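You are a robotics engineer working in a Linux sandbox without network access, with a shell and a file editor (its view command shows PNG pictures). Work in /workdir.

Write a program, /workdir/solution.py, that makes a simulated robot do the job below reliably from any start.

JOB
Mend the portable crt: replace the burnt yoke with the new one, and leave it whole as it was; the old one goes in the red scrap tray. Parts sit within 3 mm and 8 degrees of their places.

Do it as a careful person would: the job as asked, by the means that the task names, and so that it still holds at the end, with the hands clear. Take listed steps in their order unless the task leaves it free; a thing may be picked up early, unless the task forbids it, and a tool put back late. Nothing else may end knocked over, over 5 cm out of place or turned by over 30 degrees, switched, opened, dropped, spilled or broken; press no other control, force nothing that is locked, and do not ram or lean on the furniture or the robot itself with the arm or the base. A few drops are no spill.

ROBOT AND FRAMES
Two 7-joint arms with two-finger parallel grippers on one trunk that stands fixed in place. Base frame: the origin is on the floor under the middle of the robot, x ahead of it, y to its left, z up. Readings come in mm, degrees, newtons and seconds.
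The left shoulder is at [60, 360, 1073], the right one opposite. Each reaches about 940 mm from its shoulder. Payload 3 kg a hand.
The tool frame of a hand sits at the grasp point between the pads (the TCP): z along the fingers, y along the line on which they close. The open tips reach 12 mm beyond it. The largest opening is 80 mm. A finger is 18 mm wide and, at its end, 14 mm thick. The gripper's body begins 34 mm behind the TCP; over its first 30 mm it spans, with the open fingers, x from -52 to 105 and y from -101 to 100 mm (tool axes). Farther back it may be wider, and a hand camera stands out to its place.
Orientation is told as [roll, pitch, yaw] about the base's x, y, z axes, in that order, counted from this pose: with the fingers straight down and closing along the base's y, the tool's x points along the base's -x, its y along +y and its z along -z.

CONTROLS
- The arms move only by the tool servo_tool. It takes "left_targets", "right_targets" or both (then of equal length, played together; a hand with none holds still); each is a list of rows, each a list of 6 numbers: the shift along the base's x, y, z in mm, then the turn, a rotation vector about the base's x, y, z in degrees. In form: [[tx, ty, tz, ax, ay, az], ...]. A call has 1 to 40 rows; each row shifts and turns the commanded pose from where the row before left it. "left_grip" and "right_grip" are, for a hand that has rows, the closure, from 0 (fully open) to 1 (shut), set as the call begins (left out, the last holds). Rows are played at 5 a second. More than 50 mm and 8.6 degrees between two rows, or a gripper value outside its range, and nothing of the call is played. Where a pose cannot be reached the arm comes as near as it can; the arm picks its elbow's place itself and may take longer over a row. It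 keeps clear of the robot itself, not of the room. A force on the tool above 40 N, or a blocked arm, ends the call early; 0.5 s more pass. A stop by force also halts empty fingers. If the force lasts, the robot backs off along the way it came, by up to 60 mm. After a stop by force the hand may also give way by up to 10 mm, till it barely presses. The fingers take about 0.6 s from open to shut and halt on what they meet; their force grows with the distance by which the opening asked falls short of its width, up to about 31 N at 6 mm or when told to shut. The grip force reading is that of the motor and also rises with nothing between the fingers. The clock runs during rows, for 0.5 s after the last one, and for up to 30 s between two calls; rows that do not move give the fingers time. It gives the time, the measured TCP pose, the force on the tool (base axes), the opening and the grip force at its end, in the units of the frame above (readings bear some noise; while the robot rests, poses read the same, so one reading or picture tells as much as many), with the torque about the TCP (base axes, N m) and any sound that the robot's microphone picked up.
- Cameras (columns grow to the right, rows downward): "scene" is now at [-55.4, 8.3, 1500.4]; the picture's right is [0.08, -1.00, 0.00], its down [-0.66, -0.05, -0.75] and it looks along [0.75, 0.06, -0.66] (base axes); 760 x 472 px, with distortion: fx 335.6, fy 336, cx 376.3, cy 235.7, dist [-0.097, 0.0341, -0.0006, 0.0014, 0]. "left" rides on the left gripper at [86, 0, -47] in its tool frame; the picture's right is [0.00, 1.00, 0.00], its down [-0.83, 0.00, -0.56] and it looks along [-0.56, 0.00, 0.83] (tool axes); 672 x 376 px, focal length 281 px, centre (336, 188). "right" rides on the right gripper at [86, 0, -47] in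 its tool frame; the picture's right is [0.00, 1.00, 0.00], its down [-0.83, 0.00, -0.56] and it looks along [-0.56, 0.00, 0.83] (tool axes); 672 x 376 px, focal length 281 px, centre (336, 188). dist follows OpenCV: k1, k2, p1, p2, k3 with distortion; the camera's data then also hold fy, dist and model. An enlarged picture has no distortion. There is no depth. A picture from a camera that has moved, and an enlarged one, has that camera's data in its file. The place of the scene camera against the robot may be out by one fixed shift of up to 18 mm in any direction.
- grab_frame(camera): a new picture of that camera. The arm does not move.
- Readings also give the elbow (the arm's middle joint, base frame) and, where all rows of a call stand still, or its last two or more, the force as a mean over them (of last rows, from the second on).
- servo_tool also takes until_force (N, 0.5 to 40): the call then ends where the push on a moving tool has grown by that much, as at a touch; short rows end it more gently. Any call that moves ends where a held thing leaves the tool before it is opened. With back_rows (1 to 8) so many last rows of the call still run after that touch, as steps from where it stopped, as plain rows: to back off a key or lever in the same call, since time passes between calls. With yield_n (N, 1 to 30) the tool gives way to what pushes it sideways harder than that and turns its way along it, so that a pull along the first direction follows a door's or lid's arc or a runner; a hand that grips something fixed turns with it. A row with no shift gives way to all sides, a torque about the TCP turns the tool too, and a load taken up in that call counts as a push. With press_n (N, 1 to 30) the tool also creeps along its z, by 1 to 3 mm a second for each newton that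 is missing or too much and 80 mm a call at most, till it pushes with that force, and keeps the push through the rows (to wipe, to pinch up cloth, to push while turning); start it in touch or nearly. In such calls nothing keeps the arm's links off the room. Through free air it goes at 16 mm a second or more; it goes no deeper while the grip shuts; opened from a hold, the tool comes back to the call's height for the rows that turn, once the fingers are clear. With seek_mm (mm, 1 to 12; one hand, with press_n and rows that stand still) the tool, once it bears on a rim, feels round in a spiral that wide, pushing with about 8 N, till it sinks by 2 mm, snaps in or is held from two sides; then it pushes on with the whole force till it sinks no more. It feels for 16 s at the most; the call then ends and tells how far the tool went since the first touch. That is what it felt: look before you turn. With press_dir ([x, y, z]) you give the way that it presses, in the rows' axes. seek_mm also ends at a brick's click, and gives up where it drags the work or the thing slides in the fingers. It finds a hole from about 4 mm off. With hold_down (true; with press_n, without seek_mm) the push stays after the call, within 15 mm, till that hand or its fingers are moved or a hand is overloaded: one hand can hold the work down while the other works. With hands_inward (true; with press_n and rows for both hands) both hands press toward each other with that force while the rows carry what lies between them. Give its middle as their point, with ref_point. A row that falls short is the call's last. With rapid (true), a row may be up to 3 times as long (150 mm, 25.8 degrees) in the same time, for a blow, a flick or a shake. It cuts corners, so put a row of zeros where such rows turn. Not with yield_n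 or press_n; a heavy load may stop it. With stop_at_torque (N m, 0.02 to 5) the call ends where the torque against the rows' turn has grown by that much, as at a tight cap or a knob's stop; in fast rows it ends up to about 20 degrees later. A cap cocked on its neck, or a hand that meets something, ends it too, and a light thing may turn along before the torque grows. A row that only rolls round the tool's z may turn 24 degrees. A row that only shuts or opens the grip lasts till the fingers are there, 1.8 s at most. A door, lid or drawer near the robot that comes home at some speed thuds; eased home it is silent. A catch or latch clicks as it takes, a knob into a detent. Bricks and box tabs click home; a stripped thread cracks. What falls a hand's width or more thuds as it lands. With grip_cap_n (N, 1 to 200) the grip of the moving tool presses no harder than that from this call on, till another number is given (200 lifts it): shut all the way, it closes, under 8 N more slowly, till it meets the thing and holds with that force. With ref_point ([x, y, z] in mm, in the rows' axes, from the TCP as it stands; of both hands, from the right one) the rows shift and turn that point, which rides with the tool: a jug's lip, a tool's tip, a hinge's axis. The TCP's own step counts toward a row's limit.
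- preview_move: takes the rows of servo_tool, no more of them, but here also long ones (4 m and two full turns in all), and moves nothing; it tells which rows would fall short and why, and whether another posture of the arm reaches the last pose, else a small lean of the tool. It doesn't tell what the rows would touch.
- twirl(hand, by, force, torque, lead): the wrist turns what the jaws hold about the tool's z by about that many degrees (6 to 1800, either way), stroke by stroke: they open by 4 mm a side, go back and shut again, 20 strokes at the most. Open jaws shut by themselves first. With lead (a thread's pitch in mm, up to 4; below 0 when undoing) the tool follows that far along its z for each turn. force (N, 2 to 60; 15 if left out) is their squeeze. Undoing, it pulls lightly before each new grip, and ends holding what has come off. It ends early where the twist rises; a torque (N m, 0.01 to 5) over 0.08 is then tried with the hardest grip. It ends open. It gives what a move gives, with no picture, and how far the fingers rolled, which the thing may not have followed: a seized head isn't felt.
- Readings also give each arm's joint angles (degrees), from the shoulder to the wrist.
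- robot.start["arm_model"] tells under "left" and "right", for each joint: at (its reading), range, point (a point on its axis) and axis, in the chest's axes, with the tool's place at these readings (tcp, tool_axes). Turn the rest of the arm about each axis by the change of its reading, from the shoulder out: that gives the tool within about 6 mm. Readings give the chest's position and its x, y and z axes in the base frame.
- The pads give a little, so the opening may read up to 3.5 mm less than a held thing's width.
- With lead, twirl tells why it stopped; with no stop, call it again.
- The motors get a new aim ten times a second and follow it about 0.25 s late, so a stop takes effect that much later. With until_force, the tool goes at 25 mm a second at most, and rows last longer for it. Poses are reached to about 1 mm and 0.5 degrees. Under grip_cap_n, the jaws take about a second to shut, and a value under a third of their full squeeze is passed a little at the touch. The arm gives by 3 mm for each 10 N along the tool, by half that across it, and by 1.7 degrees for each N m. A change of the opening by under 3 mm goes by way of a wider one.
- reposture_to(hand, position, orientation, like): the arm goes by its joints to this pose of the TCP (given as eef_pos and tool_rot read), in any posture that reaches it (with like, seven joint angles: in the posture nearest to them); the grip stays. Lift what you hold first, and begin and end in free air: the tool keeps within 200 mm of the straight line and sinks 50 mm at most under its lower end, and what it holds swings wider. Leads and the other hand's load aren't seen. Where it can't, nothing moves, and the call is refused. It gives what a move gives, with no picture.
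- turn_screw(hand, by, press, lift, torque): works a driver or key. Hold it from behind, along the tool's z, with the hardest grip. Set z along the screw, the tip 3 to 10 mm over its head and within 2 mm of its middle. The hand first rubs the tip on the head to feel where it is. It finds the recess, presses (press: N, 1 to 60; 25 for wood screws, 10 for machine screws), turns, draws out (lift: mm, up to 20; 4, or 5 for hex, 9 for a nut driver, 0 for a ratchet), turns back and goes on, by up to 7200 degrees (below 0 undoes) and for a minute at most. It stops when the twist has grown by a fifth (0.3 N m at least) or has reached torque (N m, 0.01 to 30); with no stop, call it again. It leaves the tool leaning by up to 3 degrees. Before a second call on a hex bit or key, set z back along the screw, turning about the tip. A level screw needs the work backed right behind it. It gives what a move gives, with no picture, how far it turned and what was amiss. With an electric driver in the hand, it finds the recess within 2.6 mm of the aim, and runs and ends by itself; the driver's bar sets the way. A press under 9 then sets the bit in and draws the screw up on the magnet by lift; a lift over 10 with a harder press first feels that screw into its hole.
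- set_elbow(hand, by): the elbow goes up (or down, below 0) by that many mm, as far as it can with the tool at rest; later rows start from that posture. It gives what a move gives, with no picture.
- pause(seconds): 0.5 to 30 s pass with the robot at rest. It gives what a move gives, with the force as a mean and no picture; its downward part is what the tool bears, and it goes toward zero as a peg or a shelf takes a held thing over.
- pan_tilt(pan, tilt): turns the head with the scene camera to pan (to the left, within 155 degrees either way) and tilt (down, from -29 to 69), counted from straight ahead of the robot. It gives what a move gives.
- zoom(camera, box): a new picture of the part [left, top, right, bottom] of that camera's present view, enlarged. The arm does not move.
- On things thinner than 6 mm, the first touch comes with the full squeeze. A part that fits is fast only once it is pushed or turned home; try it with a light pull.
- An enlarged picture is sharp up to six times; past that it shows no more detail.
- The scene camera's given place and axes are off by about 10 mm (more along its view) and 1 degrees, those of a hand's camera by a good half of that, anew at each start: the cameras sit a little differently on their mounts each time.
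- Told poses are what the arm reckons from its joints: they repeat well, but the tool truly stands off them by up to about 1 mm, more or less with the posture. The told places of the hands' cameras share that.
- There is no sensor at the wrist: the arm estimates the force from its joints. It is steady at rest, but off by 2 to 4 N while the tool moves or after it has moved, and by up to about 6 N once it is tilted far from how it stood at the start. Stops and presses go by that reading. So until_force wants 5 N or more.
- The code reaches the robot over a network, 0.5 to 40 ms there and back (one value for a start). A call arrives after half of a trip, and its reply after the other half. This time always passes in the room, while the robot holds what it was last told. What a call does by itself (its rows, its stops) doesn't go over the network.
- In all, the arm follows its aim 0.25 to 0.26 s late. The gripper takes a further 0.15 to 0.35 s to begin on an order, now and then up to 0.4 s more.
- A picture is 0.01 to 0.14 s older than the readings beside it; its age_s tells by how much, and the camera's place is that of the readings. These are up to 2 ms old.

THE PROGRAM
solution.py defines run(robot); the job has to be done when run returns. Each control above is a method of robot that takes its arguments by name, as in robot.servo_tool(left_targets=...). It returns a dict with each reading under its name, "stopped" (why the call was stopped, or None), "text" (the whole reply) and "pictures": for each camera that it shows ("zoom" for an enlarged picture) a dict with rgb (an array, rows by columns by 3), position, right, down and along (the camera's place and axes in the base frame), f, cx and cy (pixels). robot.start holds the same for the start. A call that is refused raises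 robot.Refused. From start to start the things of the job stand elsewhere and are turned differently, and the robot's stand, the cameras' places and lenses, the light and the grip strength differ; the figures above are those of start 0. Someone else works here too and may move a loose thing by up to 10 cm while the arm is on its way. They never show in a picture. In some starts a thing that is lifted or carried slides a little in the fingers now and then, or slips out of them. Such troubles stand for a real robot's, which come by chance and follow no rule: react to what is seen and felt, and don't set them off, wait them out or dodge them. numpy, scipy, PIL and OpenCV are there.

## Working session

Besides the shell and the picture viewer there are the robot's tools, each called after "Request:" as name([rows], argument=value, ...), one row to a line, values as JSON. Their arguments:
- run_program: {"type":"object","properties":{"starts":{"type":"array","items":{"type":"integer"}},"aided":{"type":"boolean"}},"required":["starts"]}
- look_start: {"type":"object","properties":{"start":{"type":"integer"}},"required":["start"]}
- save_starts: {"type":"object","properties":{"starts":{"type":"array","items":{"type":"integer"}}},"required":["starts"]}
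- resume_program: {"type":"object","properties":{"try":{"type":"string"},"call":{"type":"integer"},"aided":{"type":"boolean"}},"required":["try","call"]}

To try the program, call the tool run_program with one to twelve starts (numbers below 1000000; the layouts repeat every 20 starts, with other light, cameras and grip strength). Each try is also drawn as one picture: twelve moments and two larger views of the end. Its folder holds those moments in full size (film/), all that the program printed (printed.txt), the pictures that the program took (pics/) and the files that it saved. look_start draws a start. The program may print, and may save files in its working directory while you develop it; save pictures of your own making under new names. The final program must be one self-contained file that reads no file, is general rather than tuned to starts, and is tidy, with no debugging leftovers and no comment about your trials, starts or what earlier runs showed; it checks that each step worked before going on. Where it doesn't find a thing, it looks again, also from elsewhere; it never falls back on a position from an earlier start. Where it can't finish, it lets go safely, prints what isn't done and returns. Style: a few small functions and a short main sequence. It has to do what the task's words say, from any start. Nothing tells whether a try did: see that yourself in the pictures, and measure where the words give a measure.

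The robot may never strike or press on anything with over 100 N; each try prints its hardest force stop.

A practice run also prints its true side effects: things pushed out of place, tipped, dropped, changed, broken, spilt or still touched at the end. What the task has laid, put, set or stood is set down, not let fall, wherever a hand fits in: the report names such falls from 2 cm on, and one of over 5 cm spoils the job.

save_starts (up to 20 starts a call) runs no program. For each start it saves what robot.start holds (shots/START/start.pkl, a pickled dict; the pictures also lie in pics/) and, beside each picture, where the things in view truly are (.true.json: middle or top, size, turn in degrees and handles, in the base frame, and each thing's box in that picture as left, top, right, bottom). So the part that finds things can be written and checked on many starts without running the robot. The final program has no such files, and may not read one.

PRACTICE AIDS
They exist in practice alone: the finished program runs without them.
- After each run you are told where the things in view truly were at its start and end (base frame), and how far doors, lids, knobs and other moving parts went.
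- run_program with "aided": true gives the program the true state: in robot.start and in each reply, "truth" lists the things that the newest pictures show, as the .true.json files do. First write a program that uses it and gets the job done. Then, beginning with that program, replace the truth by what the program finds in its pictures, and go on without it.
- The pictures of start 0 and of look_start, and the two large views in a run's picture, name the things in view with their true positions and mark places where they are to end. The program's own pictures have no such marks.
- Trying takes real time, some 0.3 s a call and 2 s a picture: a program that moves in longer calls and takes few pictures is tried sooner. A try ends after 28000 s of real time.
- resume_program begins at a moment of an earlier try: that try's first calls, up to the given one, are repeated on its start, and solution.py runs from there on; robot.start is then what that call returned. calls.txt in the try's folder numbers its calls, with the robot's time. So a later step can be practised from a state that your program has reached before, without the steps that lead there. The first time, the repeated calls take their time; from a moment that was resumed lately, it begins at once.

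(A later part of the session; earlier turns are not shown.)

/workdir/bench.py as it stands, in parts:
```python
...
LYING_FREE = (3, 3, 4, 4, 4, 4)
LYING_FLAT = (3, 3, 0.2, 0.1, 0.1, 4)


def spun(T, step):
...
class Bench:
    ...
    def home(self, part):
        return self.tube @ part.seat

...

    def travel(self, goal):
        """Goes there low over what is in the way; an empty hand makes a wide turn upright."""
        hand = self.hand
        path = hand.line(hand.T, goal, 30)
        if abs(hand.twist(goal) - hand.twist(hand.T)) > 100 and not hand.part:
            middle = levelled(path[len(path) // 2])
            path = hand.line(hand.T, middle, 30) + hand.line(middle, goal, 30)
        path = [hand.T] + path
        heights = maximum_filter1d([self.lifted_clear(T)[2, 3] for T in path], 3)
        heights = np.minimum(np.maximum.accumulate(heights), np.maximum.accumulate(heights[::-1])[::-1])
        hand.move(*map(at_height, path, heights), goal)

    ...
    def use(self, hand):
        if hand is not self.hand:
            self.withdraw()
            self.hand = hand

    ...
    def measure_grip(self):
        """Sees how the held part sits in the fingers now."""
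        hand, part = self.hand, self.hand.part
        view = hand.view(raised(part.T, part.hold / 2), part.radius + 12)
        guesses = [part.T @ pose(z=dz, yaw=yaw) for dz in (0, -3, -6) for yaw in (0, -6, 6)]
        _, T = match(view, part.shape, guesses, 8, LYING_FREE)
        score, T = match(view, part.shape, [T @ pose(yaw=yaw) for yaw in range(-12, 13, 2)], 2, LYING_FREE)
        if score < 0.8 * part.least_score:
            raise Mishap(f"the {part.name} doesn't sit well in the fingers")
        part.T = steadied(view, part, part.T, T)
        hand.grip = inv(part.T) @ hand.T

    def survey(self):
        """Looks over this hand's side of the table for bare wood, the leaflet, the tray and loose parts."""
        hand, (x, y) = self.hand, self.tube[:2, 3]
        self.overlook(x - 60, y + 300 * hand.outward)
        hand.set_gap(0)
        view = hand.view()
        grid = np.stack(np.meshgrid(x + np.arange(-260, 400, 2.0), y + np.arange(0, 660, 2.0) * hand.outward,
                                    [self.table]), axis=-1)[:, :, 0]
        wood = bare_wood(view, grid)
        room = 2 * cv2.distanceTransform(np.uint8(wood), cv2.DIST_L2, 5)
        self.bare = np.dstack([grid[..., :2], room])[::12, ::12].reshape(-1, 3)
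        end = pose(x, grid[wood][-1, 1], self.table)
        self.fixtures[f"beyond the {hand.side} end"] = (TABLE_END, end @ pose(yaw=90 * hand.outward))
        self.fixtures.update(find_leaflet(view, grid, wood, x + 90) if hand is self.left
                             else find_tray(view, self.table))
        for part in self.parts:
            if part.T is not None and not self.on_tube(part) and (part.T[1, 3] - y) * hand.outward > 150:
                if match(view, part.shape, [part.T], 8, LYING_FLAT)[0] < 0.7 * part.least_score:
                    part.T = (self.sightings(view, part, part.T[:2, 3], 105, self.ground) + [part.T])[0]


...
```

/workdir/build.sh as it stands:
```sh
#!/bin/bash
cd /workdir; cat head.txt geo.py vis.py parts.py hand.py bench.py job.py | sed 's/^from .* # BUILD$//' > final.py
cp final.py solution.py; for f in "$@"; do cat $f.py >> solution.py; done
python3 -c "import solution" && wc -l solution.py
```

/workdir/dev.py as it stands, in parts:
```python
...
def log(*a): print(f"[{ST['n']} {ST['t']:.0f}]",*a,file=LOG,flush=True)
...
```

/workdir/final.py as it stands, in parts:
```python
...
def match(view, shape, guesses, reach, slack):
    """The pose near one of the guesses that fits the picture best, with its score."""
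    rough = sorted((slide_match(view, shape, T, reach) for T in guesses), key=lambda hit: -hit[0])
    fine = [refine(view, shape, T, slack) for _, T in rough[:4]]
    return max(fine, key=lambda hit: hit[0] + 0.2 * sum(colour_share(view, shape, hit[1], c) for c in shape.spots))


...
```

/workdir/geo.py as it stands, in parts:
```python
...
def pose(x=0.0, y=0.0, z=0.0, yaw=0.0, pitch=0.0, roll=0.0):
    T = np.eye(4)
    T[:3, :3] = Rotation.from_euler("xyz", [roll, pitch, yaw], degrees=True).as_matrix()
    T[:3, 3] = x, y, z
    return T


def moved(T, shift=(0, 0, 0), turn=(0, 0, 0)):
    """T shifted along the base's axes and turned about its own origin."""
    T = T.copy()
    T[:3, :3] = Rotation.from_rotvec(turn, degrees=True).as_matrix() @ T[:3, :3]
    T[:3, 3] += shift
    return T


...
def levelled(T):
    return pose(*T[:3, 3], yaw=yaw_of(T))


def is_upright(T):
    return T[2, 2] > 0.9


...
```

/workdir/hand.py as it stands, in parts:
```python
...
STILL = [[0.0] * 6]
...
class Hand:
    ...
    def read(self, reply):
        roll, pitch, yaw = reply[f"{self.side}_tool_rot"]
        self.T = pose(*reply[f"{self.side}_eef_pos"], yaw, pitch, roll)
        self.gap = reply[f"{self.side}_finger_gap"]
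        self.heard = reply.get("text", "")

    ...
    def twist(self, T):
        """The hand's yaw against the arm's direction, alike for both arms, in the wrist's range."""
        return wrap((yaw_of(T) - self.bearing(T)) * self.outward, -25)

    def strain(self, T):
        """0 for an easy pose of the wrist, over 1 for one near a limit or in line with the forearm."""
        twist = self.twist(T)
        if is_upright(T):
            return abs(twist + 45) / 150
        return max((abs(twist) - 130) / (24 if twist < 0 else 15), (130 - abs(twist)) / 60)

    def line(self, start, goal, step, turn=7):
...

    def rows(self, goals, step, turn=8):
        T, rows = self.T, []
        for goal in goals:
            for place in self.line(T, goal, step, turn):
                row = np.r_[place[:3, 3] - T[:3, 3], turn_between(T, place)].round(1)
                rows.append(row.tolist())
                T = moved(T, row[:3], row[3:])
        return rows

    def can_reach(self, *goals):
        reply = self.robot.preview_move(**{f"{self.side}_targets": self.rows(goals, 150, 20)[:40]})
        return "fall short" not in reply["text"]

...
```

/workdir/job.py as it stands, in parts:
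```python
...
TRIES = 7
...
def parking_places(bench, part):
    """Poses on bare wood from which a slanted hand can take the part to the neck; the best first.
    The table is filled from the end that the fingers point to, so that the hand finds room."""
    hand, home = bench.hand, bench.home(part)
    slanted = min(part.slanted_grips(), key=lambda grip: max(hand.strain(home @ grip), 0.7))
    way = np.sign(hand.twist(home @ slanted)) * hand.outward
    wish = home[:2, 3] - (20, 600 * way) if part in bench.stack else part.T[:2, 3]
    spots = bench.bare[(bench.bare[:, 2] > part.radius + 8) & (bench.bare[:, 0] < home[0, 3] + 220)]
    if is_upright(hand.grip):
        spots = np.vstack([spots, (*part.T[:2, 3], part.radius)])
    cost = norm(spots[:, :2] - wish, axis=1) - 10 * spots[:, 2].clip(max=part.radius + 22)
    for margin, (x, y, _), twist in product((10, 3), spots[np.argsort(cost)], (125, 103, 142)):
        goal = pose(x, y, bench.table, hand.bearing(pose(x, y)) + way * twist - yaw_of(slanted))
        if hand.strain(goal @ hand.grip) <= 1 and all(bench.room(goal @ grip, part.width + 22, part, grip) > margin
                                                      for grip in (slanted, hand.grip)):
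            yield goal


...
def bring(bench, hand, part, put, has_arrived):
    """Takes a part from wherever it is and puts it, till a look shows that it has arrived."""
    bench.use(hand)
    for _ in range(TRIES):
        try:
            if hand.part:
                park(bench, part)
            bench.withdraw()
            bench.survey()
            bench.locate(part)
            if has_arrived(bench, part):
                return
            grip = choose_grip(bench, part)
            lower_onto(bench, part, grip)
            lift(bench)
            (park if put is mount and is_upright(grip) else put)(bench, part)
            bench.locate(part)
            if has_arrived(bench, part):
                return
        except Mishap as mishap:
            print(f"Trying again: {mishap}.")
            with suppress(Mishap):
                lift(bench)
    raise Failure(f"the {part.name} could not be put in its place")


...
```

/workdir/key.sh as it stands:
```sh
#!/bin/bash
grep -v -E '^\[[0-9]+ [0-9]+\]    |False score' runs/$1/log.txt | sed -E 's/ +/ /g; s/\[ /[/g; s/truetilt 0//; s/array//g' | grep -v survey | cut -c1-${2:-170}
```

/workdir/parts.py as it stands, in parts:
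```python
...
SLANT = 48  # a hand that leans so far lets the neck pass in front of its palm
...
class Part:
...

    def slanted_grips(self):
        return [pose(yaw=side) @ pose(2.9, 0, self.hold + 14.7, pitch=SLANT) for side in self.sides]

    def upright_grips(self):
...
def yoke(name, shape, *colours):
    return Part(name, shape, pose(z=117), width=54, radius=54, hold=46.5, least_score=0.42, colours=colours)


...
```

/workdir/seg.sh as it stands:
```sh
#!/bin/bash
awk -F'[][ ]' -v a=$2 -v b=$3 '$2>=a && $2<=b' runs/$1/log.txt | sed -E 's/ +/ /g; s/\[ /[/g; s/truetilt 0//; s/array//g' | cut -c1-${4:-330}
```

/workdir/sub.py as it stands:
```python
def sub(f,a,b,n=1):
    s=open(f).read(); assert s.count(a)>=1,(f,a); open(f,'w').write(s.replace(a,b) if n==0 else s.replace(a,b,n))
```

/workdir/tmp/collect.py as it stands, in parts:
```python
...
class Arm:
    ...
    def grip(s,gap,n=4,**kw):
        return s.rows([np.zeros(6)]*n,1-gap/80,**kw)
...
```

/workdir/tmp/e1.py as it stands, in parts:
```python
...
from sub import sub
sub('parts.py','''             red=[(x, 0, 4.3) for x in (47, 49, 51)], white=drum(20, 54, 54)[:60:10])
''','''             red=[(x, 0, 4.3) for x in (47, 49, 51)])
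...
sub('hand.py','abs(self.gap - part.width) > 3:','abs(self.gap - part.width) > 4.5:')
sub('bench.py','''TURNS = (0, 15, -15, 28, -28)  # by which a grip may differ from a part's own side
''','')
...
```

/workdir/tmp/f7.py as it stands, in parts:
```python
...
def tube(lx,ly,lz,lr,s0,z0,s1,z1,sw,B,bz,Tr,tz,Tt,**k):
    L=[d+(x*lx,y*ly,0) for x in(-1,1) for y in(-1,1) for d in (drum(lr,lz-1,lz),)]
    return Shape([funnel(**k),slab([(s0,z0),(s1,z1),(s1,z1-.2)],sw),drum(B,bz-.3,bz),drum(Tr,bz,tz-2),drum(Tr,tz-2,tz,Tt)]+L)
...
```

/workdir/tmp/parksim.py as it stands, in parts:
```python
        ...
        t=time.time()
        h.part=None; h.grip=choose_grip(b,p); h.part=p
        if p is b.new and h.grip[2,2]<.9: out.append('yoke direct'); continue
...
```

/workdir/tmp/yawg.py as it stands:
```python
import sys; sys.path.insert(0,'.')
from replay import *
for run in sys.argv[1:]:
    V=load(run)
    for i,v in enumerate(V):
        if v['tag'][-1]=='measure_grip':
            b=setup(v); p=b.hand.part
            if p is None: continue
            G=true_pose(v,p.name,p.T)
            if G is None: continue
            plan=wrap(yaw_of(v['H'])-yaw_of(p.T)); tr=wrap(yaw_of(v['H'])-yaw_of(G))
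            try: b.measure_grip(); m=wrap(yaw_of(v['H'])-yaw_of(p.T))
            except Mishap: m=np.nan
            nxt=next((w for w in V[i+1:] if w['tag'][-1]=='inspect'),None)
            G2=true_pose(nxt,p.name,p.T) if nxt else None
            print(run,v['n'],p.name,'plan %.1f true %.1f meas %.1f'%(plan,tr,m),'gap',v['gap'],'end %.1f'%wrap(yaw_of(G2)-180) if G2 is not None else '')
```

View /workdir/tmp/m.png

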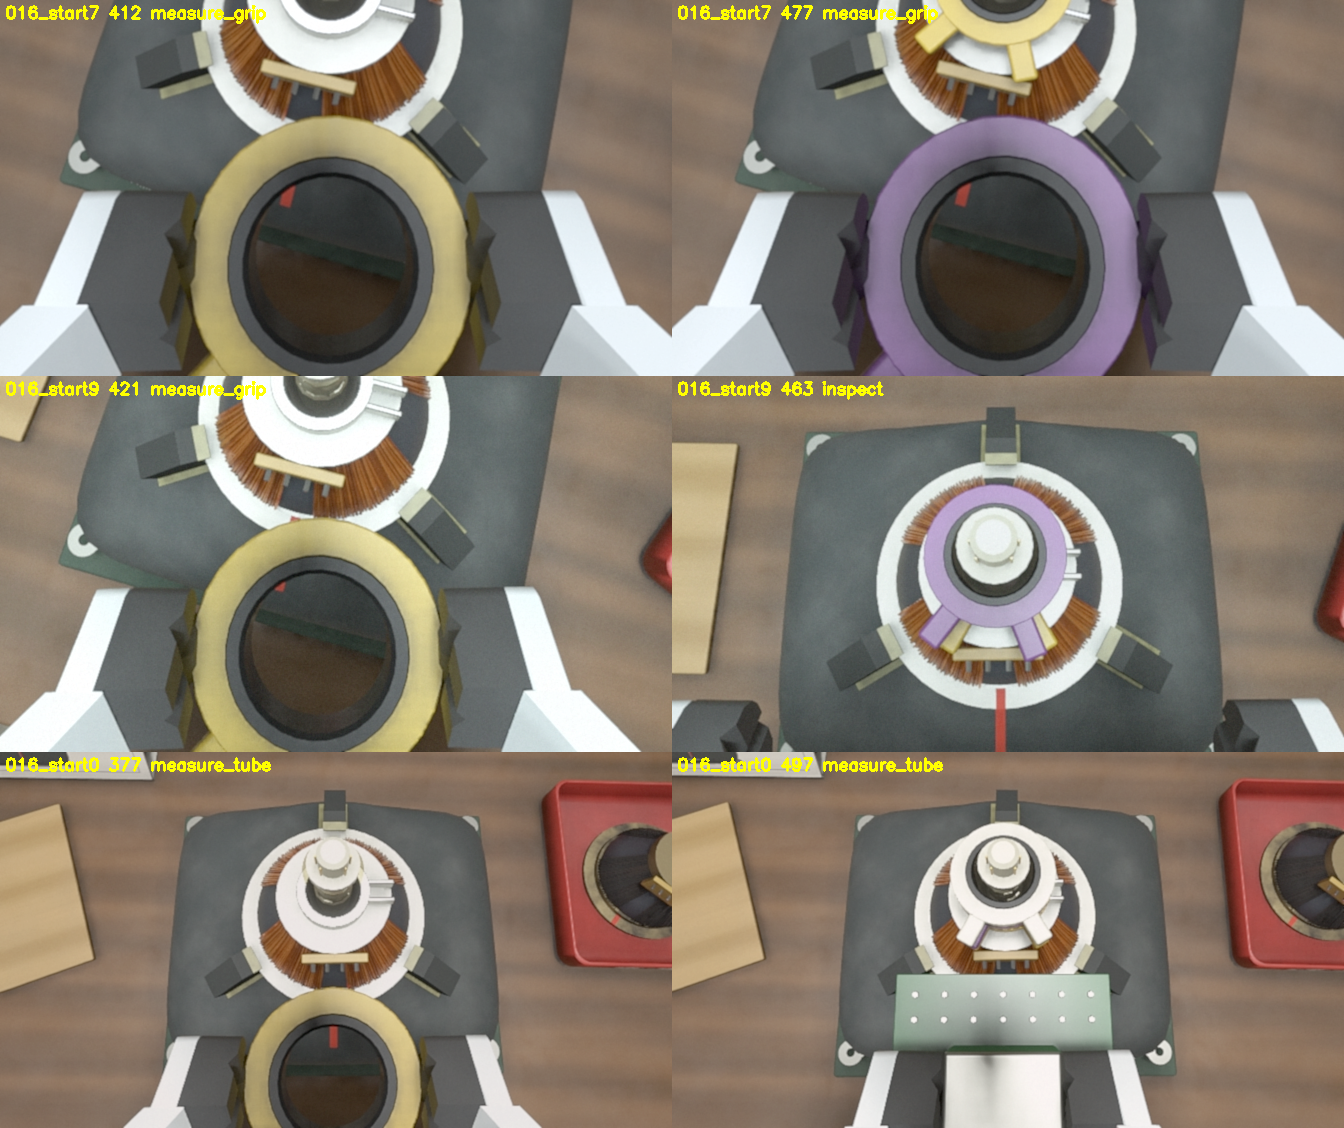

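```bash
cd /workdir && ./key.sh 016_start1 | awk -F'[][ ]' '$2>=455' | grep -v " tube"; ./key.sh 016_start4 | awk -F'[][ ]' '$2>=270 && $2<345 || $2>415 && $2<490' | grep -v " tube"; ./key.sh 016_start10 | awk -F'[][ ]' '$2>=450 && $2<505' | grep -v " tube";  ./key.sh 016_start7 | awk -F'[][ ]' '$2>=70 && $2<105' | grep -v " tube"; for a in "016_start4 286 289" "016_start4 432 435" "016_start10 468 471" "016_start7 84 88"; do ./seg.sh $a 260; done
```

```text
[455 1001] === bring socket board
[463 1026] see socket board True score 0.74 [1.0, 1.0] [557.5 491.7 740.4 0.6 -1.2 -110.2] ERR [27.5 24.7 0.9] yaw -0.2 
[470 1037] !!! Trying again: the fingers shut to 0.0 mm, which is not the socket board.
[475 1049] see socket board True score 0.74 [0.76, 1.0] [506.3 448.9 740.2 1. -0.4 -110. ] ERR [-1.7 -0.1 0.7] yaw -0.0 
[475 1049] see socket board True score 0.74 [0.76, 1.0] [506.4 448.8 740.4 1.4 -0.4 -110.5] ERR [-1.6 -0.2 0.9] yaw -0.5 
[475 1049] see socket board True score 0.73 [0.76, 1.0] [506.4 448.9 740.3 1.1 -0.3 -110. ] ERR [-1.6 -0.1 0.8] yaw -0.0 
[478 1058] see socket board True score 0.82 [1.0, 1.0] [507. 450.3 740.1 0.3 0.7 -110.1] ERR [-1. 1.3 0.6] yaw -0.1 
[489 1078] grip 0.87 change [0.2 -0.3 -0. 0. 0. -0.6] ERR [0.6 1.2 0. ] yaw -0.3 truetilt 1
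[498 1093] see socket board True score 0.84 [1.0, 1.0] [590.2 -48.5 964.5 -1.5 -1.6 -179.4] ERR [0.2 1.5 0. ] yaw 0.6 
[270 634] see new yoke True score 0.61 [1.0, 1.0] [690.2 455.1 740.6 -0. 0. -116. ] ERR [0.2 1.1 0.6] yaw 0.0 
[278 657] see new yoke True score 0.60 [1.0, 1.0] [690. 454.9 740.6 -0. 0. -116. ] ERR [-0. 0.9 0.6] yaw 0.0 
[288 677] !!! Trying again: the new yoke slipped out of the fingers.
[296 694] see new yoke True score 0.90 [0.91, 1.0] [677.1 421.1 740.2 -0.1 0.2 -121.5] ERR [0.1 1.1 0.2] yaw -0.5 
[296 694] see new yoke True score 0.70 [0.0, 1.0] [416. 190.5 735.1 -8.4 -3. 22.9] ERR [-261. -229.5 -4.9] yaw 143.9 
[296 694] see new yoke True score 0.52 [0.0, 1.0] [418.5 192.8 737.1 -7.8 2.9 83.8] ERR [-258.5 -227.2 -2.9] yaw -155.2 
[298 713] see new yoke True score 0.65 [1.0, 1.0] [677. 420.5 740.3 -0. 0. -121.5] ERR [-0. 0.5 0.3] yaw -0.5 
[309 736] grip 0.7 change [0.1 -0.4 0.1 -0. 0.1 -0.4] ERR [0.1 0. -0.3] yaw -0.4 
[322 762] see new yoke True score 0.62 [1.0, 1.0] [590.1 0.5 857.8 -0.3 -0.3 -179.4] ERR [0.1 0.5 0.8] yaw -0.4 
[323 762] === wedge wedge at -60 degrees
[326 769] wedge 0.77 [8.5 -1.5 -2.8 -0. 0. -1.1] ERR [-0.9 1.9 0.4] yaw -0.0 truetilt 18
[338 801] wedge ok 0.79 [0.2 -1.6 -0.1 -0. 0.1 -0.8] ERR [-0.5 1.5 0. ] yaw 0.3 truetilt 18
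[338 801] === wedge wedge at 180 degrees
[341 804] wedge 0.77 [8.7 2.1 -2.8 -0.1 0.1 -1. ] ERR [0.4 1.3 0.2] yaw 0.1 truetilt 18
[416 970] === bring yellow ring
[424 991] see yellow ring True score 0.95 [1.0] [665. 558.4 740.4 0.3 0.8 -102.8] ERR [0.1 0.5 0.4] yaw 0.2 
[434 1010] !!! Trying again: the yellow ring slipped out of the fingers.
[442 1028] see yellow ring True score 0.87 [1.0] [579.9 217.5 738.1 -1.9 0.3 -163.1] ERR [-0.9 2.3 -7.9] yaw -1.1 
[442 1028] see yellow ring True score 0.87 [1.0] [579.9 217.5 738.2 -1.9 0.3 -163.1] ERR [-0.9 2.3 -7.8] yaw -1.1 
[442 1028] see yellow ring True score 0.81 [0.67] [562.2 -102.1 738.9 0.1 -0. -107.3] ERR [-18.7 -317.4 -7.1] yaw 54.7 
[442 1028] see yellow ring True score 0.78 [1.0] [348. 103.5 739.4 -0.7 -2.5 -132. ] ERR [-232.8 -111.7 -6.6] yaw 30.0 
[444 1039] see yellow ring True score 0.89 [1.0] [580.4 215.6 745.7 0.2 1.2 -161.5] ERR [-0.4 0.4 -0.3] yaw 0.5 
[463 1075] see yellow ring True score 0.94 [1.0] [666. 504.4 740.1 0.4 1.2 -89.4] ERR [0.1 0.4 0.1] yaw -0.4 
[471 1095] see yellow ring True score 0.94 [1.0] [665.8 504.4 740.2 0.4 1.3 -89.4] ERR [-0.1 0.4 0.2] yaw -0.4 
[482 1114] grip 0.96 change [0.5 -0. 0.1 -0. 0. -0.2] ERR [-0.5 0.5 0.4] yaw -0.2 
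[450 1003] see purple ring True score 0.75 [1.0] [591.8 -0.2 932.1 -0.1 3.8 179.2] ERR [0.8 -0.2 0.1] yaw -0.8 
[451 1003] === bring white ring
[459 1027] see white ring True score 0.94 [1.0] [664.8 552.8 740.5 -0.5 1.6 -85.4] ERR [0.1 0.8 0.5] yaw 0.6 
[470 1045] !!! Trying again: the white ring slipped out of the fingers.
[478 1061] see white ring True score 0.87 [1.0] [637.4 434.9 740.7 0. 0.7 -118.1] ERR [0.5 1.3 0.7] yaw -0.1 
[480 1069] see white ring True score 0.96 [1.0] [637.5 434.6 740.4 -0.2 1.7 -118. ] ERR [0.6 1.1 0.4] yaw 0.0 
[491 1089] grip 0.88 change [0.5 -0.3 0.3 0. -0. -0.2] ERR [0.3 0.2 0.7] yaw -0.2 truetilt 1
[501 1106] see white ring True score 0.83 [1.0] [591.4 -0.3 942. 0.6 1.4 -179.6] ERR [0.4 -0.3 -0. ] yaw 0.4 
[502 1106] === bring socket board
[75 208] see white ring True score 0.94 [1.0] [640.3 50.2 942.8 -0.5 -0.2 -179.9] ERR [0.3 0.2 0.8] yaw 0.1 
[87 232] !!! Trying again: the white ring slipped out of the fingers.
[92 244] see white ring True score 0.90 [1.0] [622.9 548. 744.3 -0.1 2.4 -124. ] ERR [-0.3 0.6 4.3] yaw -1.0 
[95 252] see white ring True score 0.89 [1.0] [622.8 548.3 742.8 -1.4 -1.7 -123. ] ERR [-0.4 0.9 2.8] yaw 0.0 
[97 262] see white ring True score 0.92 [1.0] [623.4 547.9 740.5 0.1 0.7 -122.8] ERR [0.2 0.5 0.5] yaw 0.2 
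[97 262] === bring purple ring
[286 673] bring/lift l 7 [688.9 452.3 809.5] [0 48 -116] e [0.3 -0.2 -0.3] g 53.8 F [1.9 -0.6 -3.6] q [0 36 -2 112 -85 41 -44]
[287 674] bring/lift l 2 [688.9 452.8 812.1] [0 48 -116] e [0.3 0.3 0.3] g 53.8 F [1.3 -0.5 -3.1] q [0 36 -2 112 -84 41 -45]
[288 677] mount/travel l 26 [631. 311.5 899.1] [0 49 -135] e [127.2 313.1 -150.9] g 0.0 F [1.9 0.3 2. ] q [7 16 4 130 -90 39 -47] stopped in row 9 (left hand): the held thing left the tool; the commanded pose is now the measured one
[288 677] !!! Trying again: the new yoke slipped out of the fingers.
[289 678] bring/lift l 3 [631.3 313.6 913.8] [0 49 -135] e [0.3 2.1 -1.3] g 0.0 F [2.9 -1.4 -0.5] q [7 14 4 130 -88 39 -50]
[432 1005] bring/lift l 7 [664.4 555.8 764. ] [0 48 -103] e [-0.2 -0.1 -0.4] g 40.9 F [1.4 1.2 -0.7] q [-5 43 -7 108 -81 39 -41]
[433 1006] bring/lift l 2 [664.6 556. 766.7] [0 48 -103] e [0. 0.1 0.3] g 40.9 F [0.8 0.1 -1.5] q [-5 43 -7 108 -81 39 -42]
[434 1010] mount/travel l 24 [551.3 109. 969.7] [0 48 -165] e [26.4 109.4 -35.4] g 0.0 F [0.4 1.5 2.7] q [19 4 12 137 -86 33 -60] heard: thud stopped in row 20 (left hand): the held thing left the tool; the commanded pose is now the measured one
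[434 1010] !!! Trying again: the yellow ring slipped out of the fingers.
[435 1012] bring/lift l 3 [551.8 110.2 991.4] [0 48 -164] e [0.5 1.2 -0.3] g 0.0 F [0.2 0.8 3.8] q [19 1 12 137 -82 33 -64]
[468 1041] bring/lift l 7 [665.5 549.7 764.3] [0 48 -85] e [-0.1 -0.2 0.2] g 41.0 F [-1.8 0.2 -2.8] q [-3 46 -6 102 -63 52 -42]
[469 1042] bring/lift l 2 [665.2 549.8 766.3] [0 48 -85] e [-0.4 -0.1 0.2] g 41.0 F [-1.9 -0.5 -3.5] q [-3 46 -6 102 -63 52 -42]
[470 1045] mount/travel l 24 [606.3 317.4 878.8] [0 48 -126] e [81.7 318.2 -126. ] g 0.0 F [-3.5 0. -0.1] q [12 18 1 131 -82 44 -43] stopped in row 12 (left hand): the held thing left the tool; the commanded pose is now the measured one
[470 1045] !!! Trying again: the white ring slipped out of the fingers.
[471 1046] bring/lift l 3 [606.7 319.3 899.2] [0 48 -125] e [0.4 1.9 -1.6] g 0.0 F [-1.8 -1. 0. ] q [11 15 1 132 -80 45 -46]
[84 224] bring/lift l 7 [637.9 50.1 966.7] [0 48 -166] e [0.1 1. 0. ] g 39.7 F [-0.9 -0.5 1.9] q [17 19 16 117 -83 38 -67]
[85 226] bring/lift l 9 [637.8 48.8 1005.4] [0 48 -166] e [0. -0.3 -0.3] g 39.7 F [-1.7 1.3 2.4] q [16 15 17 117 -77 38 -73]
[87 232] set_down/travel l 24 [619. 599.7 791.8] [0 48 -102] e [-0.7 0.3 0.1] g 0.0 F [-1.7 0.5 1.1] q [-9 36 -8 116 -87 37 -40] stopped in row 24 (left hand): the held thing left the tool; the commanded pose is now the measured one
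[87 232] !!! Trying again: the white ring slipped out of the fingers.
[88 234] bring/lift l 3 [619.1 599.5 813.7] [0 48 -102] e [0.1 -0.2 -0.1] g 0.0 F [-1.9 0.3 -0.2] q [-9 33 -8 118 -85 37 -42]
```

```bash
cd /workdir && cat > tmp/e4.py <<'E'
import sys,re; sys.path.insert(0,'.')
from sub import sub
sub('bench.py','''        guesses = [part.T @ pose(z=dz, yaw=yaw) for dz in (0, -3, -6) for yaw in (0, -6, 6)]
        _, T = match(view, part.shape, guesses, 8, LYING_FREE)
        score, T = match(view, part.shape, [T @ pose(yaw=yaw) for yaw in range(-12, 13, 2)], 2, LYING_FREE)
''','''        hits = {yaw: match(view, part.shape, [part.T @ pose(z=dz, yaw=yaw) for dz in (0, -4)], 8, LYING_FREE)
                for yaw in range(-12, 13, 3)}
        score, T = hits[max(hits, key=lambda yaw: hits[yaw][0] - 0.008 * abs(yaw))]
''')
sub('bench.py','''"""Sees how the held part sits in the fingers now."""''','''"""Sees how the held part sits in the fingers now; it has turned only if the picture clearly says so."""''')
sub('bench.py','''    def travel(self, goal):
        """Goes there low over what is in the way; an empty hand makes a wide turn upright."""
        hand = self.hand
        path = hand.line(hand.T, goal, 30)
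        if abs(hand.twist(goal) - hand.twist(hand.T)) > 100 and not hand.part:
            middle = levelled(path[len(path) // 2])
            path = hand.line(hand.T, middle, 30) + hand.line(middle, goal, 30)
        path = [hand.T] + path
''','''    def travel(self, goal):
        """Goes there, low over what is in the way."""
        hand, path = self.hand, [self.hand.T]
        for station in hand.route(goal):
            path += hand.line(path[-1], station, 30)
''')
sub('hand.py','''    def rows(self''','''    def route(self, goal):
        """An empty hand makes a wide turn upright, and not at arm's length."""
        if self.part or abs(self.twist(goal) - self.twist(self.T)) < 100:
            return [goal]
        path = self.line(self.T, goal, 30)
        middle = levelled(path[len(path) // 2])
        out = (middle[:3, 3] - self.shoulder) * (1, 1, 0)
        return [moved(middle, out * min(0, 620 / norm(out) - 1)), goal]

    def rows(self''')
sub('hand.py','''    def can_reach(self, *goals):
        reply = self.robot.preview_move(**{f"{self.side}_targets": self.rows(goals, 150, 20)[:40]})
        return "fall short" not in reply["text"]''','''    def can_reach(self, goal, *further):
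        rows = self.rows(self.route(goal) + list(further), 150, 20)[:40]
        return "fall short" not in self.robot.preview_move(**{f"{self.side}_targets": rows})["text"]''')
sub('job.py','''    slanted = min(part.slanted_grips(), key=lambda grip: max(hand.strain(home @ grip), 0.7))
''','''    slanted = part.slanted_grips()[0]
''')
sub('job.py','''    cost = norm(spots[:, :2] - wish, axis=1) - 10 * spots[:, 2].clip(max=part.radius + 22)
''','''    cost = (norm(spots[:, :2] - wish, axis=1) - 10 * spots[:, 2].clip(max=part.radius + 22)
            + 5 * norm(spots[:, :2] - hand.shoulder[:2], axis=1).clip(700))
''')
sub('job.py','''    bench.use(hand)
    for _ in range(TRIES):''','''    bench.use(hand)
    part.sides = sorted(part.sides, key=lambda side: max(hand.strain(bench.home(part) @ part.grip(side)), 0.7))
    for _ in range(TRIES):''')
sub('parts.py','''    def slanted_grips(self):
        return [pose(yaw=side) @ pose(2.9, 0, self.hold + 14.7, pitch=SLANT) for side in self.sides]
''','''    def grip(self, side):
        return pose(yaw=side) @ pose(2.9, 0, self.hold + 14.7, pitch=SLANT)

    def slanted_grips(self):
        return [self.grip(side) for side in self.sides]
''')
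sub('parts.py','hold=46.5','hold=45')
E
python3 tmp/e4.py; sed -i 's/h.part=None; h.grip=choose_grip/p.sides=sorted(p.sides,key=lambda s:max(h.strain(b.home(p)@p.grip(s)),.7)); h.part=None; h.grip=choose_grip/' tmp/parksim.py
python3 tmp/yawg.py 015_start5 015_start11 016_start{7,9,6,12,0} | awk '{d=$(NF-4)-$(NF-6); if ($(NF-1)!="end") d=$(NF-2)-$(NF-4); if (d>1.2||d<-1.2) print}' ; python3 tmp/parksim.py 014_start13 015_start{3,5} 016_start{0,1,2,4,6,7,8,9,10,11,12,14}
```

```text
016_start7 446 yellow ring plan 27.5 true 27.8 meas 25.0 gap 40.9 end -4.0
016_start7 477 purple ring plan 14.7 true 14.7 meas 12.4 gap 40.0 end -8.0
016_start7 542 purple ring plan 27.9 true 27.2 meas 24.8 gap 40.9 end -18.0
016_start7 572 purple ring plan 27.5 true 26.9 meas 24.9 gap 40.9 end -16.0
016_start7 634 purple ring plan 15.7 true 16.1 meas 14.3 gap 40.0 end -13.0
016_start7 664 purple ring plan 27.8 true 28.9 meas 26.3 gap 40.9 end -19.0
016_start9 451 purple ring plan 15.4 true 14.4 meas 13.0 gap 39.8 end -8.0
016_start9 484 purple ring plan 14.9 true 15.6 meas 13.8 gap 39.8 end -2.0
016_start12 407 purple ring plan 15.4 true 15.0 meas 13.3 gap 39.8 end 0.0
016_start12 469 white ring plan 28.3 true 28.3 meas 27.0 gap 40.8 end 20.0
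016_start0 405 purple ring plan -0.2 true -1.2 meas 0.1 gap 40.9 end 3.0
016_start0 436 white ring plan -0.2 true -0.4 meas 1.0 gap 40.9 end 7.0
014_start13 | [590. -99.] | end 624 | s 30 tw-125 0.1s | w 13 tw-125 0.1s | p 17 tw-125 0.3s | y 18 tw-125 0.7s | c 20 tw125 0.1s | yoke direct
015_start3 | [640. -50.] | end 624 | s 29 tw-125 0.0s | w 15 tw-125 0.1s | p 17 tw-103 0.1s | y 11 tw-125 0.0s | c 13 tw142 0.1s | n 42 tw55 0.1s
015_start5 | [590. -51.] | end 626 | s 32 tw-125 0.0s | w 15 tw-125 0.1s | p 15 tw-142 0.3s | y 17 tw-103 0.3s | c 29 tw125 0.0s | yoke direct
016_start0 | [ 740. -100.] | end 624 | s 17 tw-125 0.0s | w 11 tw-125 0.0s | p 10 tw-142 0.1s | y 29 tw-125 0.1s | c 13 tw142 0.1s | yoke direct
016_start1 | [590. -49.] | end 624 | s 30 tw-125 0.0s | w 15 tw-125 0.0s | p 18 tw-103 0.1s | y 10 tw-125 0.0s | c 14 tw142 0.1s | yoke direct
016_start2 | [540.  50.] | end 636 | s 15 tw125 0.1s | w 14 tw-125 0.0s | p 16 tw-125 0.0s | y 14 tw-125 0.0s | c 13 tw142 0.1s | n 41 tw55 0.1s
016_start4 | [590.   1.] | end 626 | s 39 tw125 0.0s | w 17 tw-142 0.1s | p 15 tw-125 0.0s | y 11 tw-103 0.1s | c 16 tw142 0.5s | n 26 tw55 0.2s
016_start6 | [690.  -1.] | end 626 | s 25 tw125 0.0s | w 15 tw-142 0.6s | p 21 tw-142 0.6s | y 11 tw-103 1.1s | c 15 tw125 0.1s | n 46 tw55 0.1s
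016_start7 | [640.  50.] | end 628 | s 18 tw125 0.0s | w 20 tw-125 0.0s | p 15 tw-125 0.0s | y 16 tw-125 0.0s | c 21 tw125 0.4s | n 41 tw55 0.0s
016_start8 | [590. -49.] | end 626 | s 13 tw142 0.1s | w 22 tw-125 0.0s | p 14 tw-125 0.0s | y 14 tw-125 0.0s | c 19 tw142 1.6s | yoke direct
016_start9 | [640.  -0.] | end 626 | s 20 tw125 0.1s | w 33 tw-125 0.0s | p 15 tw-125 0.0s | y 15 tw-125 0.0s | c 25 tw125 0.0s | n 53 tw55 0.1s
016_start10 | [590.   0.] | end 626 | s 14 tw125 0.1s | w 22 tw-125 0.0s | p 15 tw-125 0.0s | y 17 tw-125 0.0s | c 20 tw125 0.0s | n 23 tw-125 0.1s
016_start11 | [689.   1.] | end 624 | s 13 tw125 0.0s | w 26 tw-125 0.0s | p 14 tw-125 0.0s | y 13 tw-125 0.1s | c 10 tw125 4.9s | n 19 tw-103 0.1s
016_start12 | [640.  50.] | end 626 | s 15 tw142 0.1s | w 20 tw-125 0.0s | p 16 tw-125 0.0s | y 15 tw-125 0.0s | c 26 tw125 0.0s | yoke direct
016_start14 | [690.  51.] | end 630 | s 44 tw125 0.0s | w 37 tw-125 0.0s | p 17 tw-125 0.0s | y 16 tw-125 0.0s | c 20 tw125 0.0s | n 26 tw-125 0.2s
```

View /workdir/tmp/m.png

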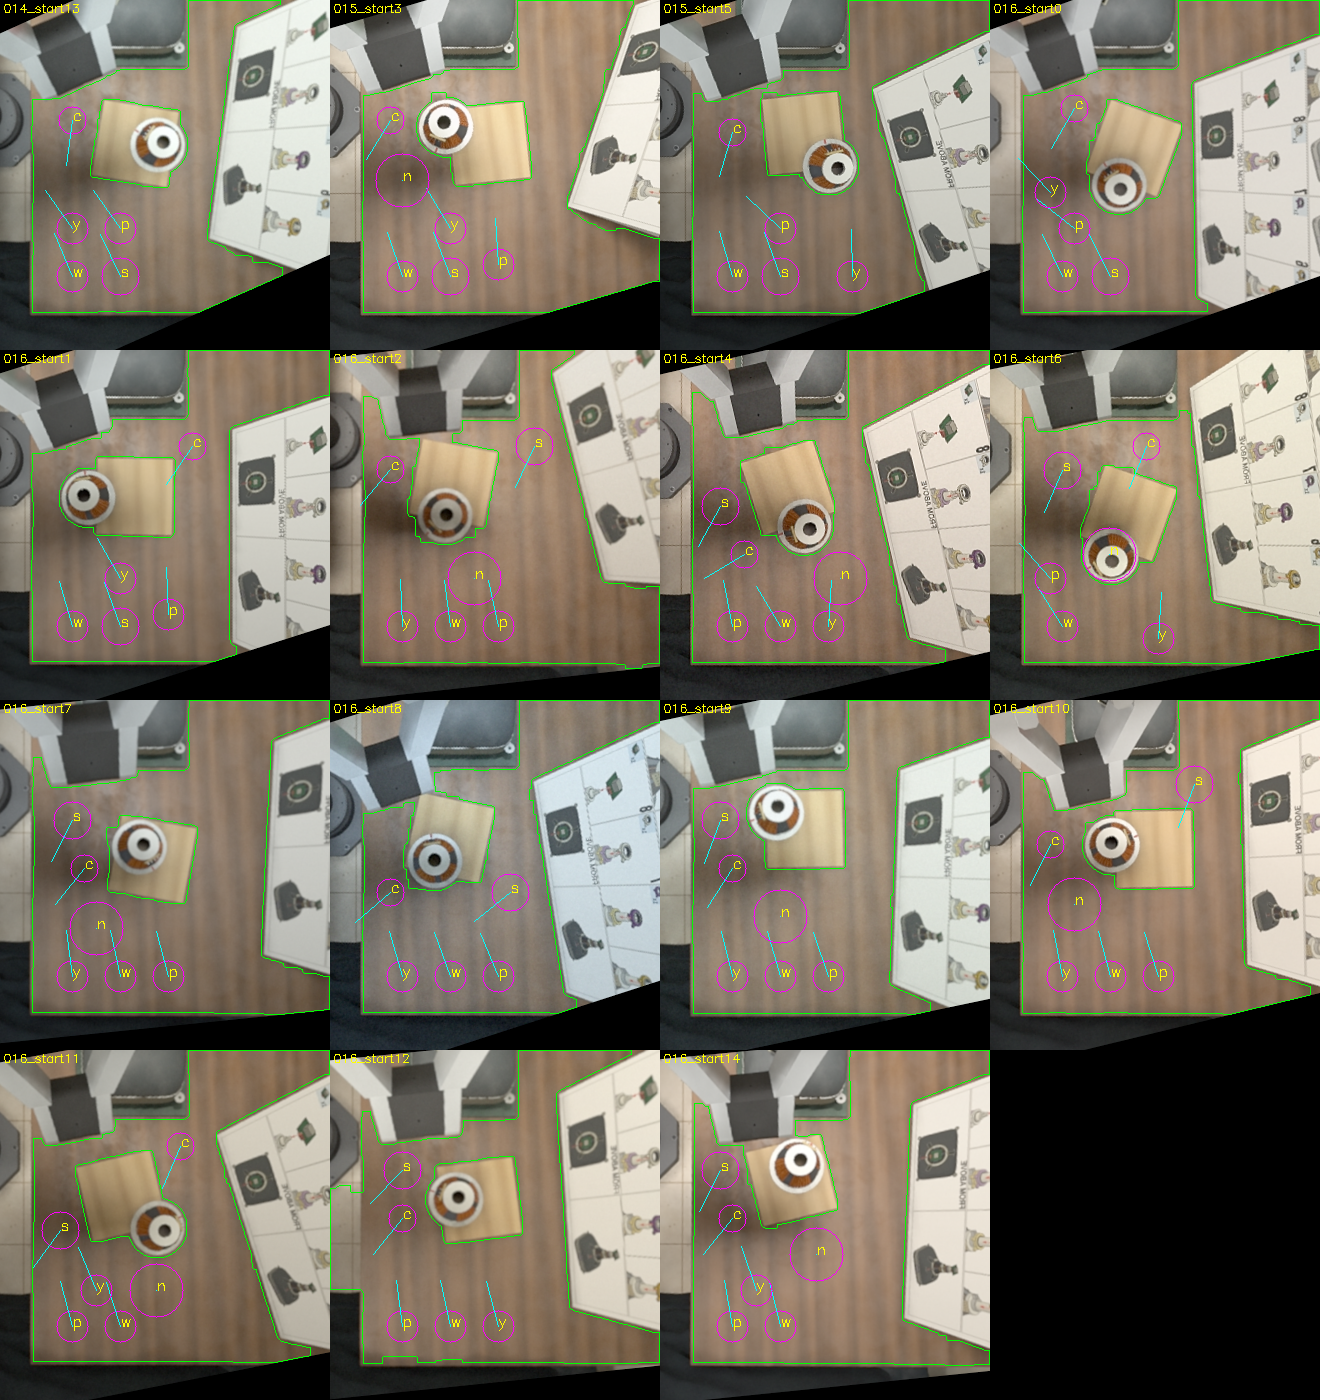

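```bash
cd /workdir && cat > tmp/e5.py <<'E'
import sys,re; sys.path.insert(0,'.')
from sub import sub
sub('bench.py','for dz in (0, -4)], 8, LYING_FREE)','for dz in (0, -4)], 8, HELD)')
sub('bench.py','''LYING_FLAT = (3, 3, 0.2, 0.1, 0.1, 4)
''','''LYING_FLAT = (3, 3, 0.2, 0.1, 0.1, 4)
HELD = (3, 3, 4, 4, 4, 0.4)
''')
sub('bench.py','x + np.arange(-260, 400, 2.0), y + np.arange(0, 660, 2.0)','x + np.arange(-196, 400, 2.0), y + np.arange(0, 630, 2.0)')
sub('bench.py','cv2.distanceTransform(np.uint8(wood), cv2.DIST_L2, 5)','cv2.distanceTransform(np.pad(np.uint8(wood), 1), cv2.DIST_L2, 5)[1:-1, 1:-1]')
sub('bench.py','[::12, ::12]','[::10, ::10]')
E
python3 tmp/e5.py
python3 tmp/yawg.py 015_start5 015_start11 016_start{7,9} | awk '{d=$(NF-4)-$(NF-6); if ($(NF-1)!="end") d=$(NF-2)-$(NF-4); if (d>1.2||d<-1.2) print}' ; python3 tmp/parksim.py 014_start13 015_start{3,5} 016_start{0,1,2,4,6,7,8,9,10,11,12,14} | sed -E 's/ tw[-0-9]+ / /g'
cat > drop.py <<'E'

# ======== dev: let parts go in mid-carry to test the recovery
RNG=np.random.default_rng(int(time.time()*1000)%2**31)
_play=Hand.play; DROPPED=set()
def play(h,rows,**o):
    names=[fr.name for fr in traceback.extract_stack()]
    b=ST['bench']
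    if h.part and 'travel' in names and 'wedge' not in h.part.name and (h.part.name,'mount' in names) not in DROPPED and len(rows)>8 and not is_upright(h.grip):
        DROPPED.add((h.part.name,'mount' in names))
        if RNG.random()<P_DROP:
            xy=h.T[:2,3]+np.cumsum(np.array(rows)[:,:2],axis=0); near=np.flatnonzero(norm(xy-b.tube[:2,3],axis=1)<NEAR)
            k=max(0,int(RNG.choice(near if len(near) else len(rows)))-2); p=h.part
            if k: _play(h,rows[:k])
            h.read(h.robot.servo_tool(**{h.side+'_targets':(rows[k:]+STILL*5)[:5],h.side+'_grip':1-(h.gap+10)/80}))
            log('!!! DROP',p.name,xy[min(k+2,len(xy)-1)]-b.tube[:2,3])
            return _play(h,STILL*4,**{h.side+'_grip':1})
    return _play(h,rows,**o)
Hand.play=play
P_DROP,NEAR=0.45,230
E
./build.sh dev drop
```

```text
015_start11 569 socket board plan 14.8 true -2.3 meas nan gap 25.4 end 78.0
015_start11 652 socket board plan 14.7 true -3.3 meas nan gap 25.4 end 83.0
016_start7 446 yellow ring plan 27.5 true 27.8 meas 24.8 gap 40.9 end -4.0
016_start7 477 purple ring plan 14.7 true 14.7 meas 13.4 gap 40.0 end -8.0
016_start7 512 purple ring plan 14.6 true 15.4 meas 13.6 gap 40.0 end -14.0
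016_start7 542 purple ring plan 27.9 true 27.2 meas 25.3 gap 40.9 end -18.0
016_start7 664 purple ring plan 27.8 true 28.9 meas 26.4 gap 40.9 end -19.0
016_start9 484 purple ring plan 14.9 true 15.6 meas 13.8 gap 39.8 end -2.0
014_start13 | [590. -99.] | end 628 | s 26 0.1s | w 17 0.1s | p 14 0.3s | y 12 0.3s | c 20 0.1s | yoke direct
015_start3 | [640. -50.] | end 628 | s 26 0.0s | w 16 0.0s | p 19 0.1s | y 18 0.0s | c 10 0.1s | n 28 0.1s
015_start5 | [590. -51.] | end 628 | s 26 0.0s | w 17 0.0s | p 10 0.2s | y 18 0.0s | c 26 0.0s | yoke direct
016_start0 | [ 740. -100.] | end 628 | s 15 0.0s | w 15 0.0s | p 12 0.2s | y 25 0.2s | c 13 0.1s | yoke direct
016_start1 | [590. -49.] | end 628 | s 26 0.0s | w 17 0.0s | p 19 0.1s | y 10 0.0s | c 16 0.1s | yoke direct
016_start2 | [540.  50.] | end 628 | s 19 0.2s | w 15 0.0s | p 16 0.0s | y 16 0.0s | c 12 0.1s | n 42 0.1s
016_start4 | [590.   1.] | end 628 | s 40 0.0s | w 12 0.0s | p 21 0.0s | y 14 0.0s | c 12 0.3s | n 40 0.1s
016_start6 | [690.  -1.] | end 628 | s 33 0.0s | w 13 0.9s | p 20 0.8s | y 13 1.2s | c 16 0.2s | n 34 0.2s
016_start7 | [640.  50.] | end 628 | s 18 0.0s | w 20 0.0s | p 18 0.0s | y 14 0.0s | c 24 0.7s | n 44 0.1s
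016_start8 | [590. -49.] | end 628 | s 10 0.0s | w 26 0.0s | p 17 0.0s | y 15 0.0s | c 12 0.4s | yoke direct
016_start9 | [640.  -0.] | end 628 | s 48 0.0s | w 27 0.0s | p 18 0.0s | y 15 0.1s | c 12 0.2s | n 33 0.1s
016_start10 | [590.   0.] | end 628 | s 25 0.0s | w 27 0.0s | p 19 0.0s | y 15 0.0s | c 14 0.5s | n 31 0.1s
016_start11 | [689.   1.] | end 628 | s 29 0.0s | w 23 0.0s | p 17 0.0s | y 11 1.3s | c 26 0.0s | n 23 0.1s
016_start12 | [640.  50.] | end 628 | s 20 0.0s | w 22 0.0s | p 18 0.0s | y 17 0.0s | c 22 0.1s | yoke direct
016_start14 | [690.  51.] | end 628 | s 63 0.0s | w 27 0.0s | p 20 0.0s | y 12 0.0s | c 19 0.1s | n 25 0.1s
1215 solution.py
```

```bash
cd /workdir && ls runs | tail -3 && tail -3 solution.py && grep -n "HELD\|196" bench.py
```

```text
016_start7
016_start8
016_start9
    return _play(h,rows,**o)
Hand.play=play
P_DROP,NEAR=0.45,230
7:HELD = (3, 3, 4, 4, 4, 0.4)
193:        hits = {yaw: match(view, part.shape, [part.T @ pose(z=dz, yaw=yaw) for dz in (0, -4)], 8, HELD)
207:        grid = np.stack(np.meshgrid(x + np.arange(-196, 400, 2.0), y + np.arange(0, 630, 2.0) * hand.outward,
```

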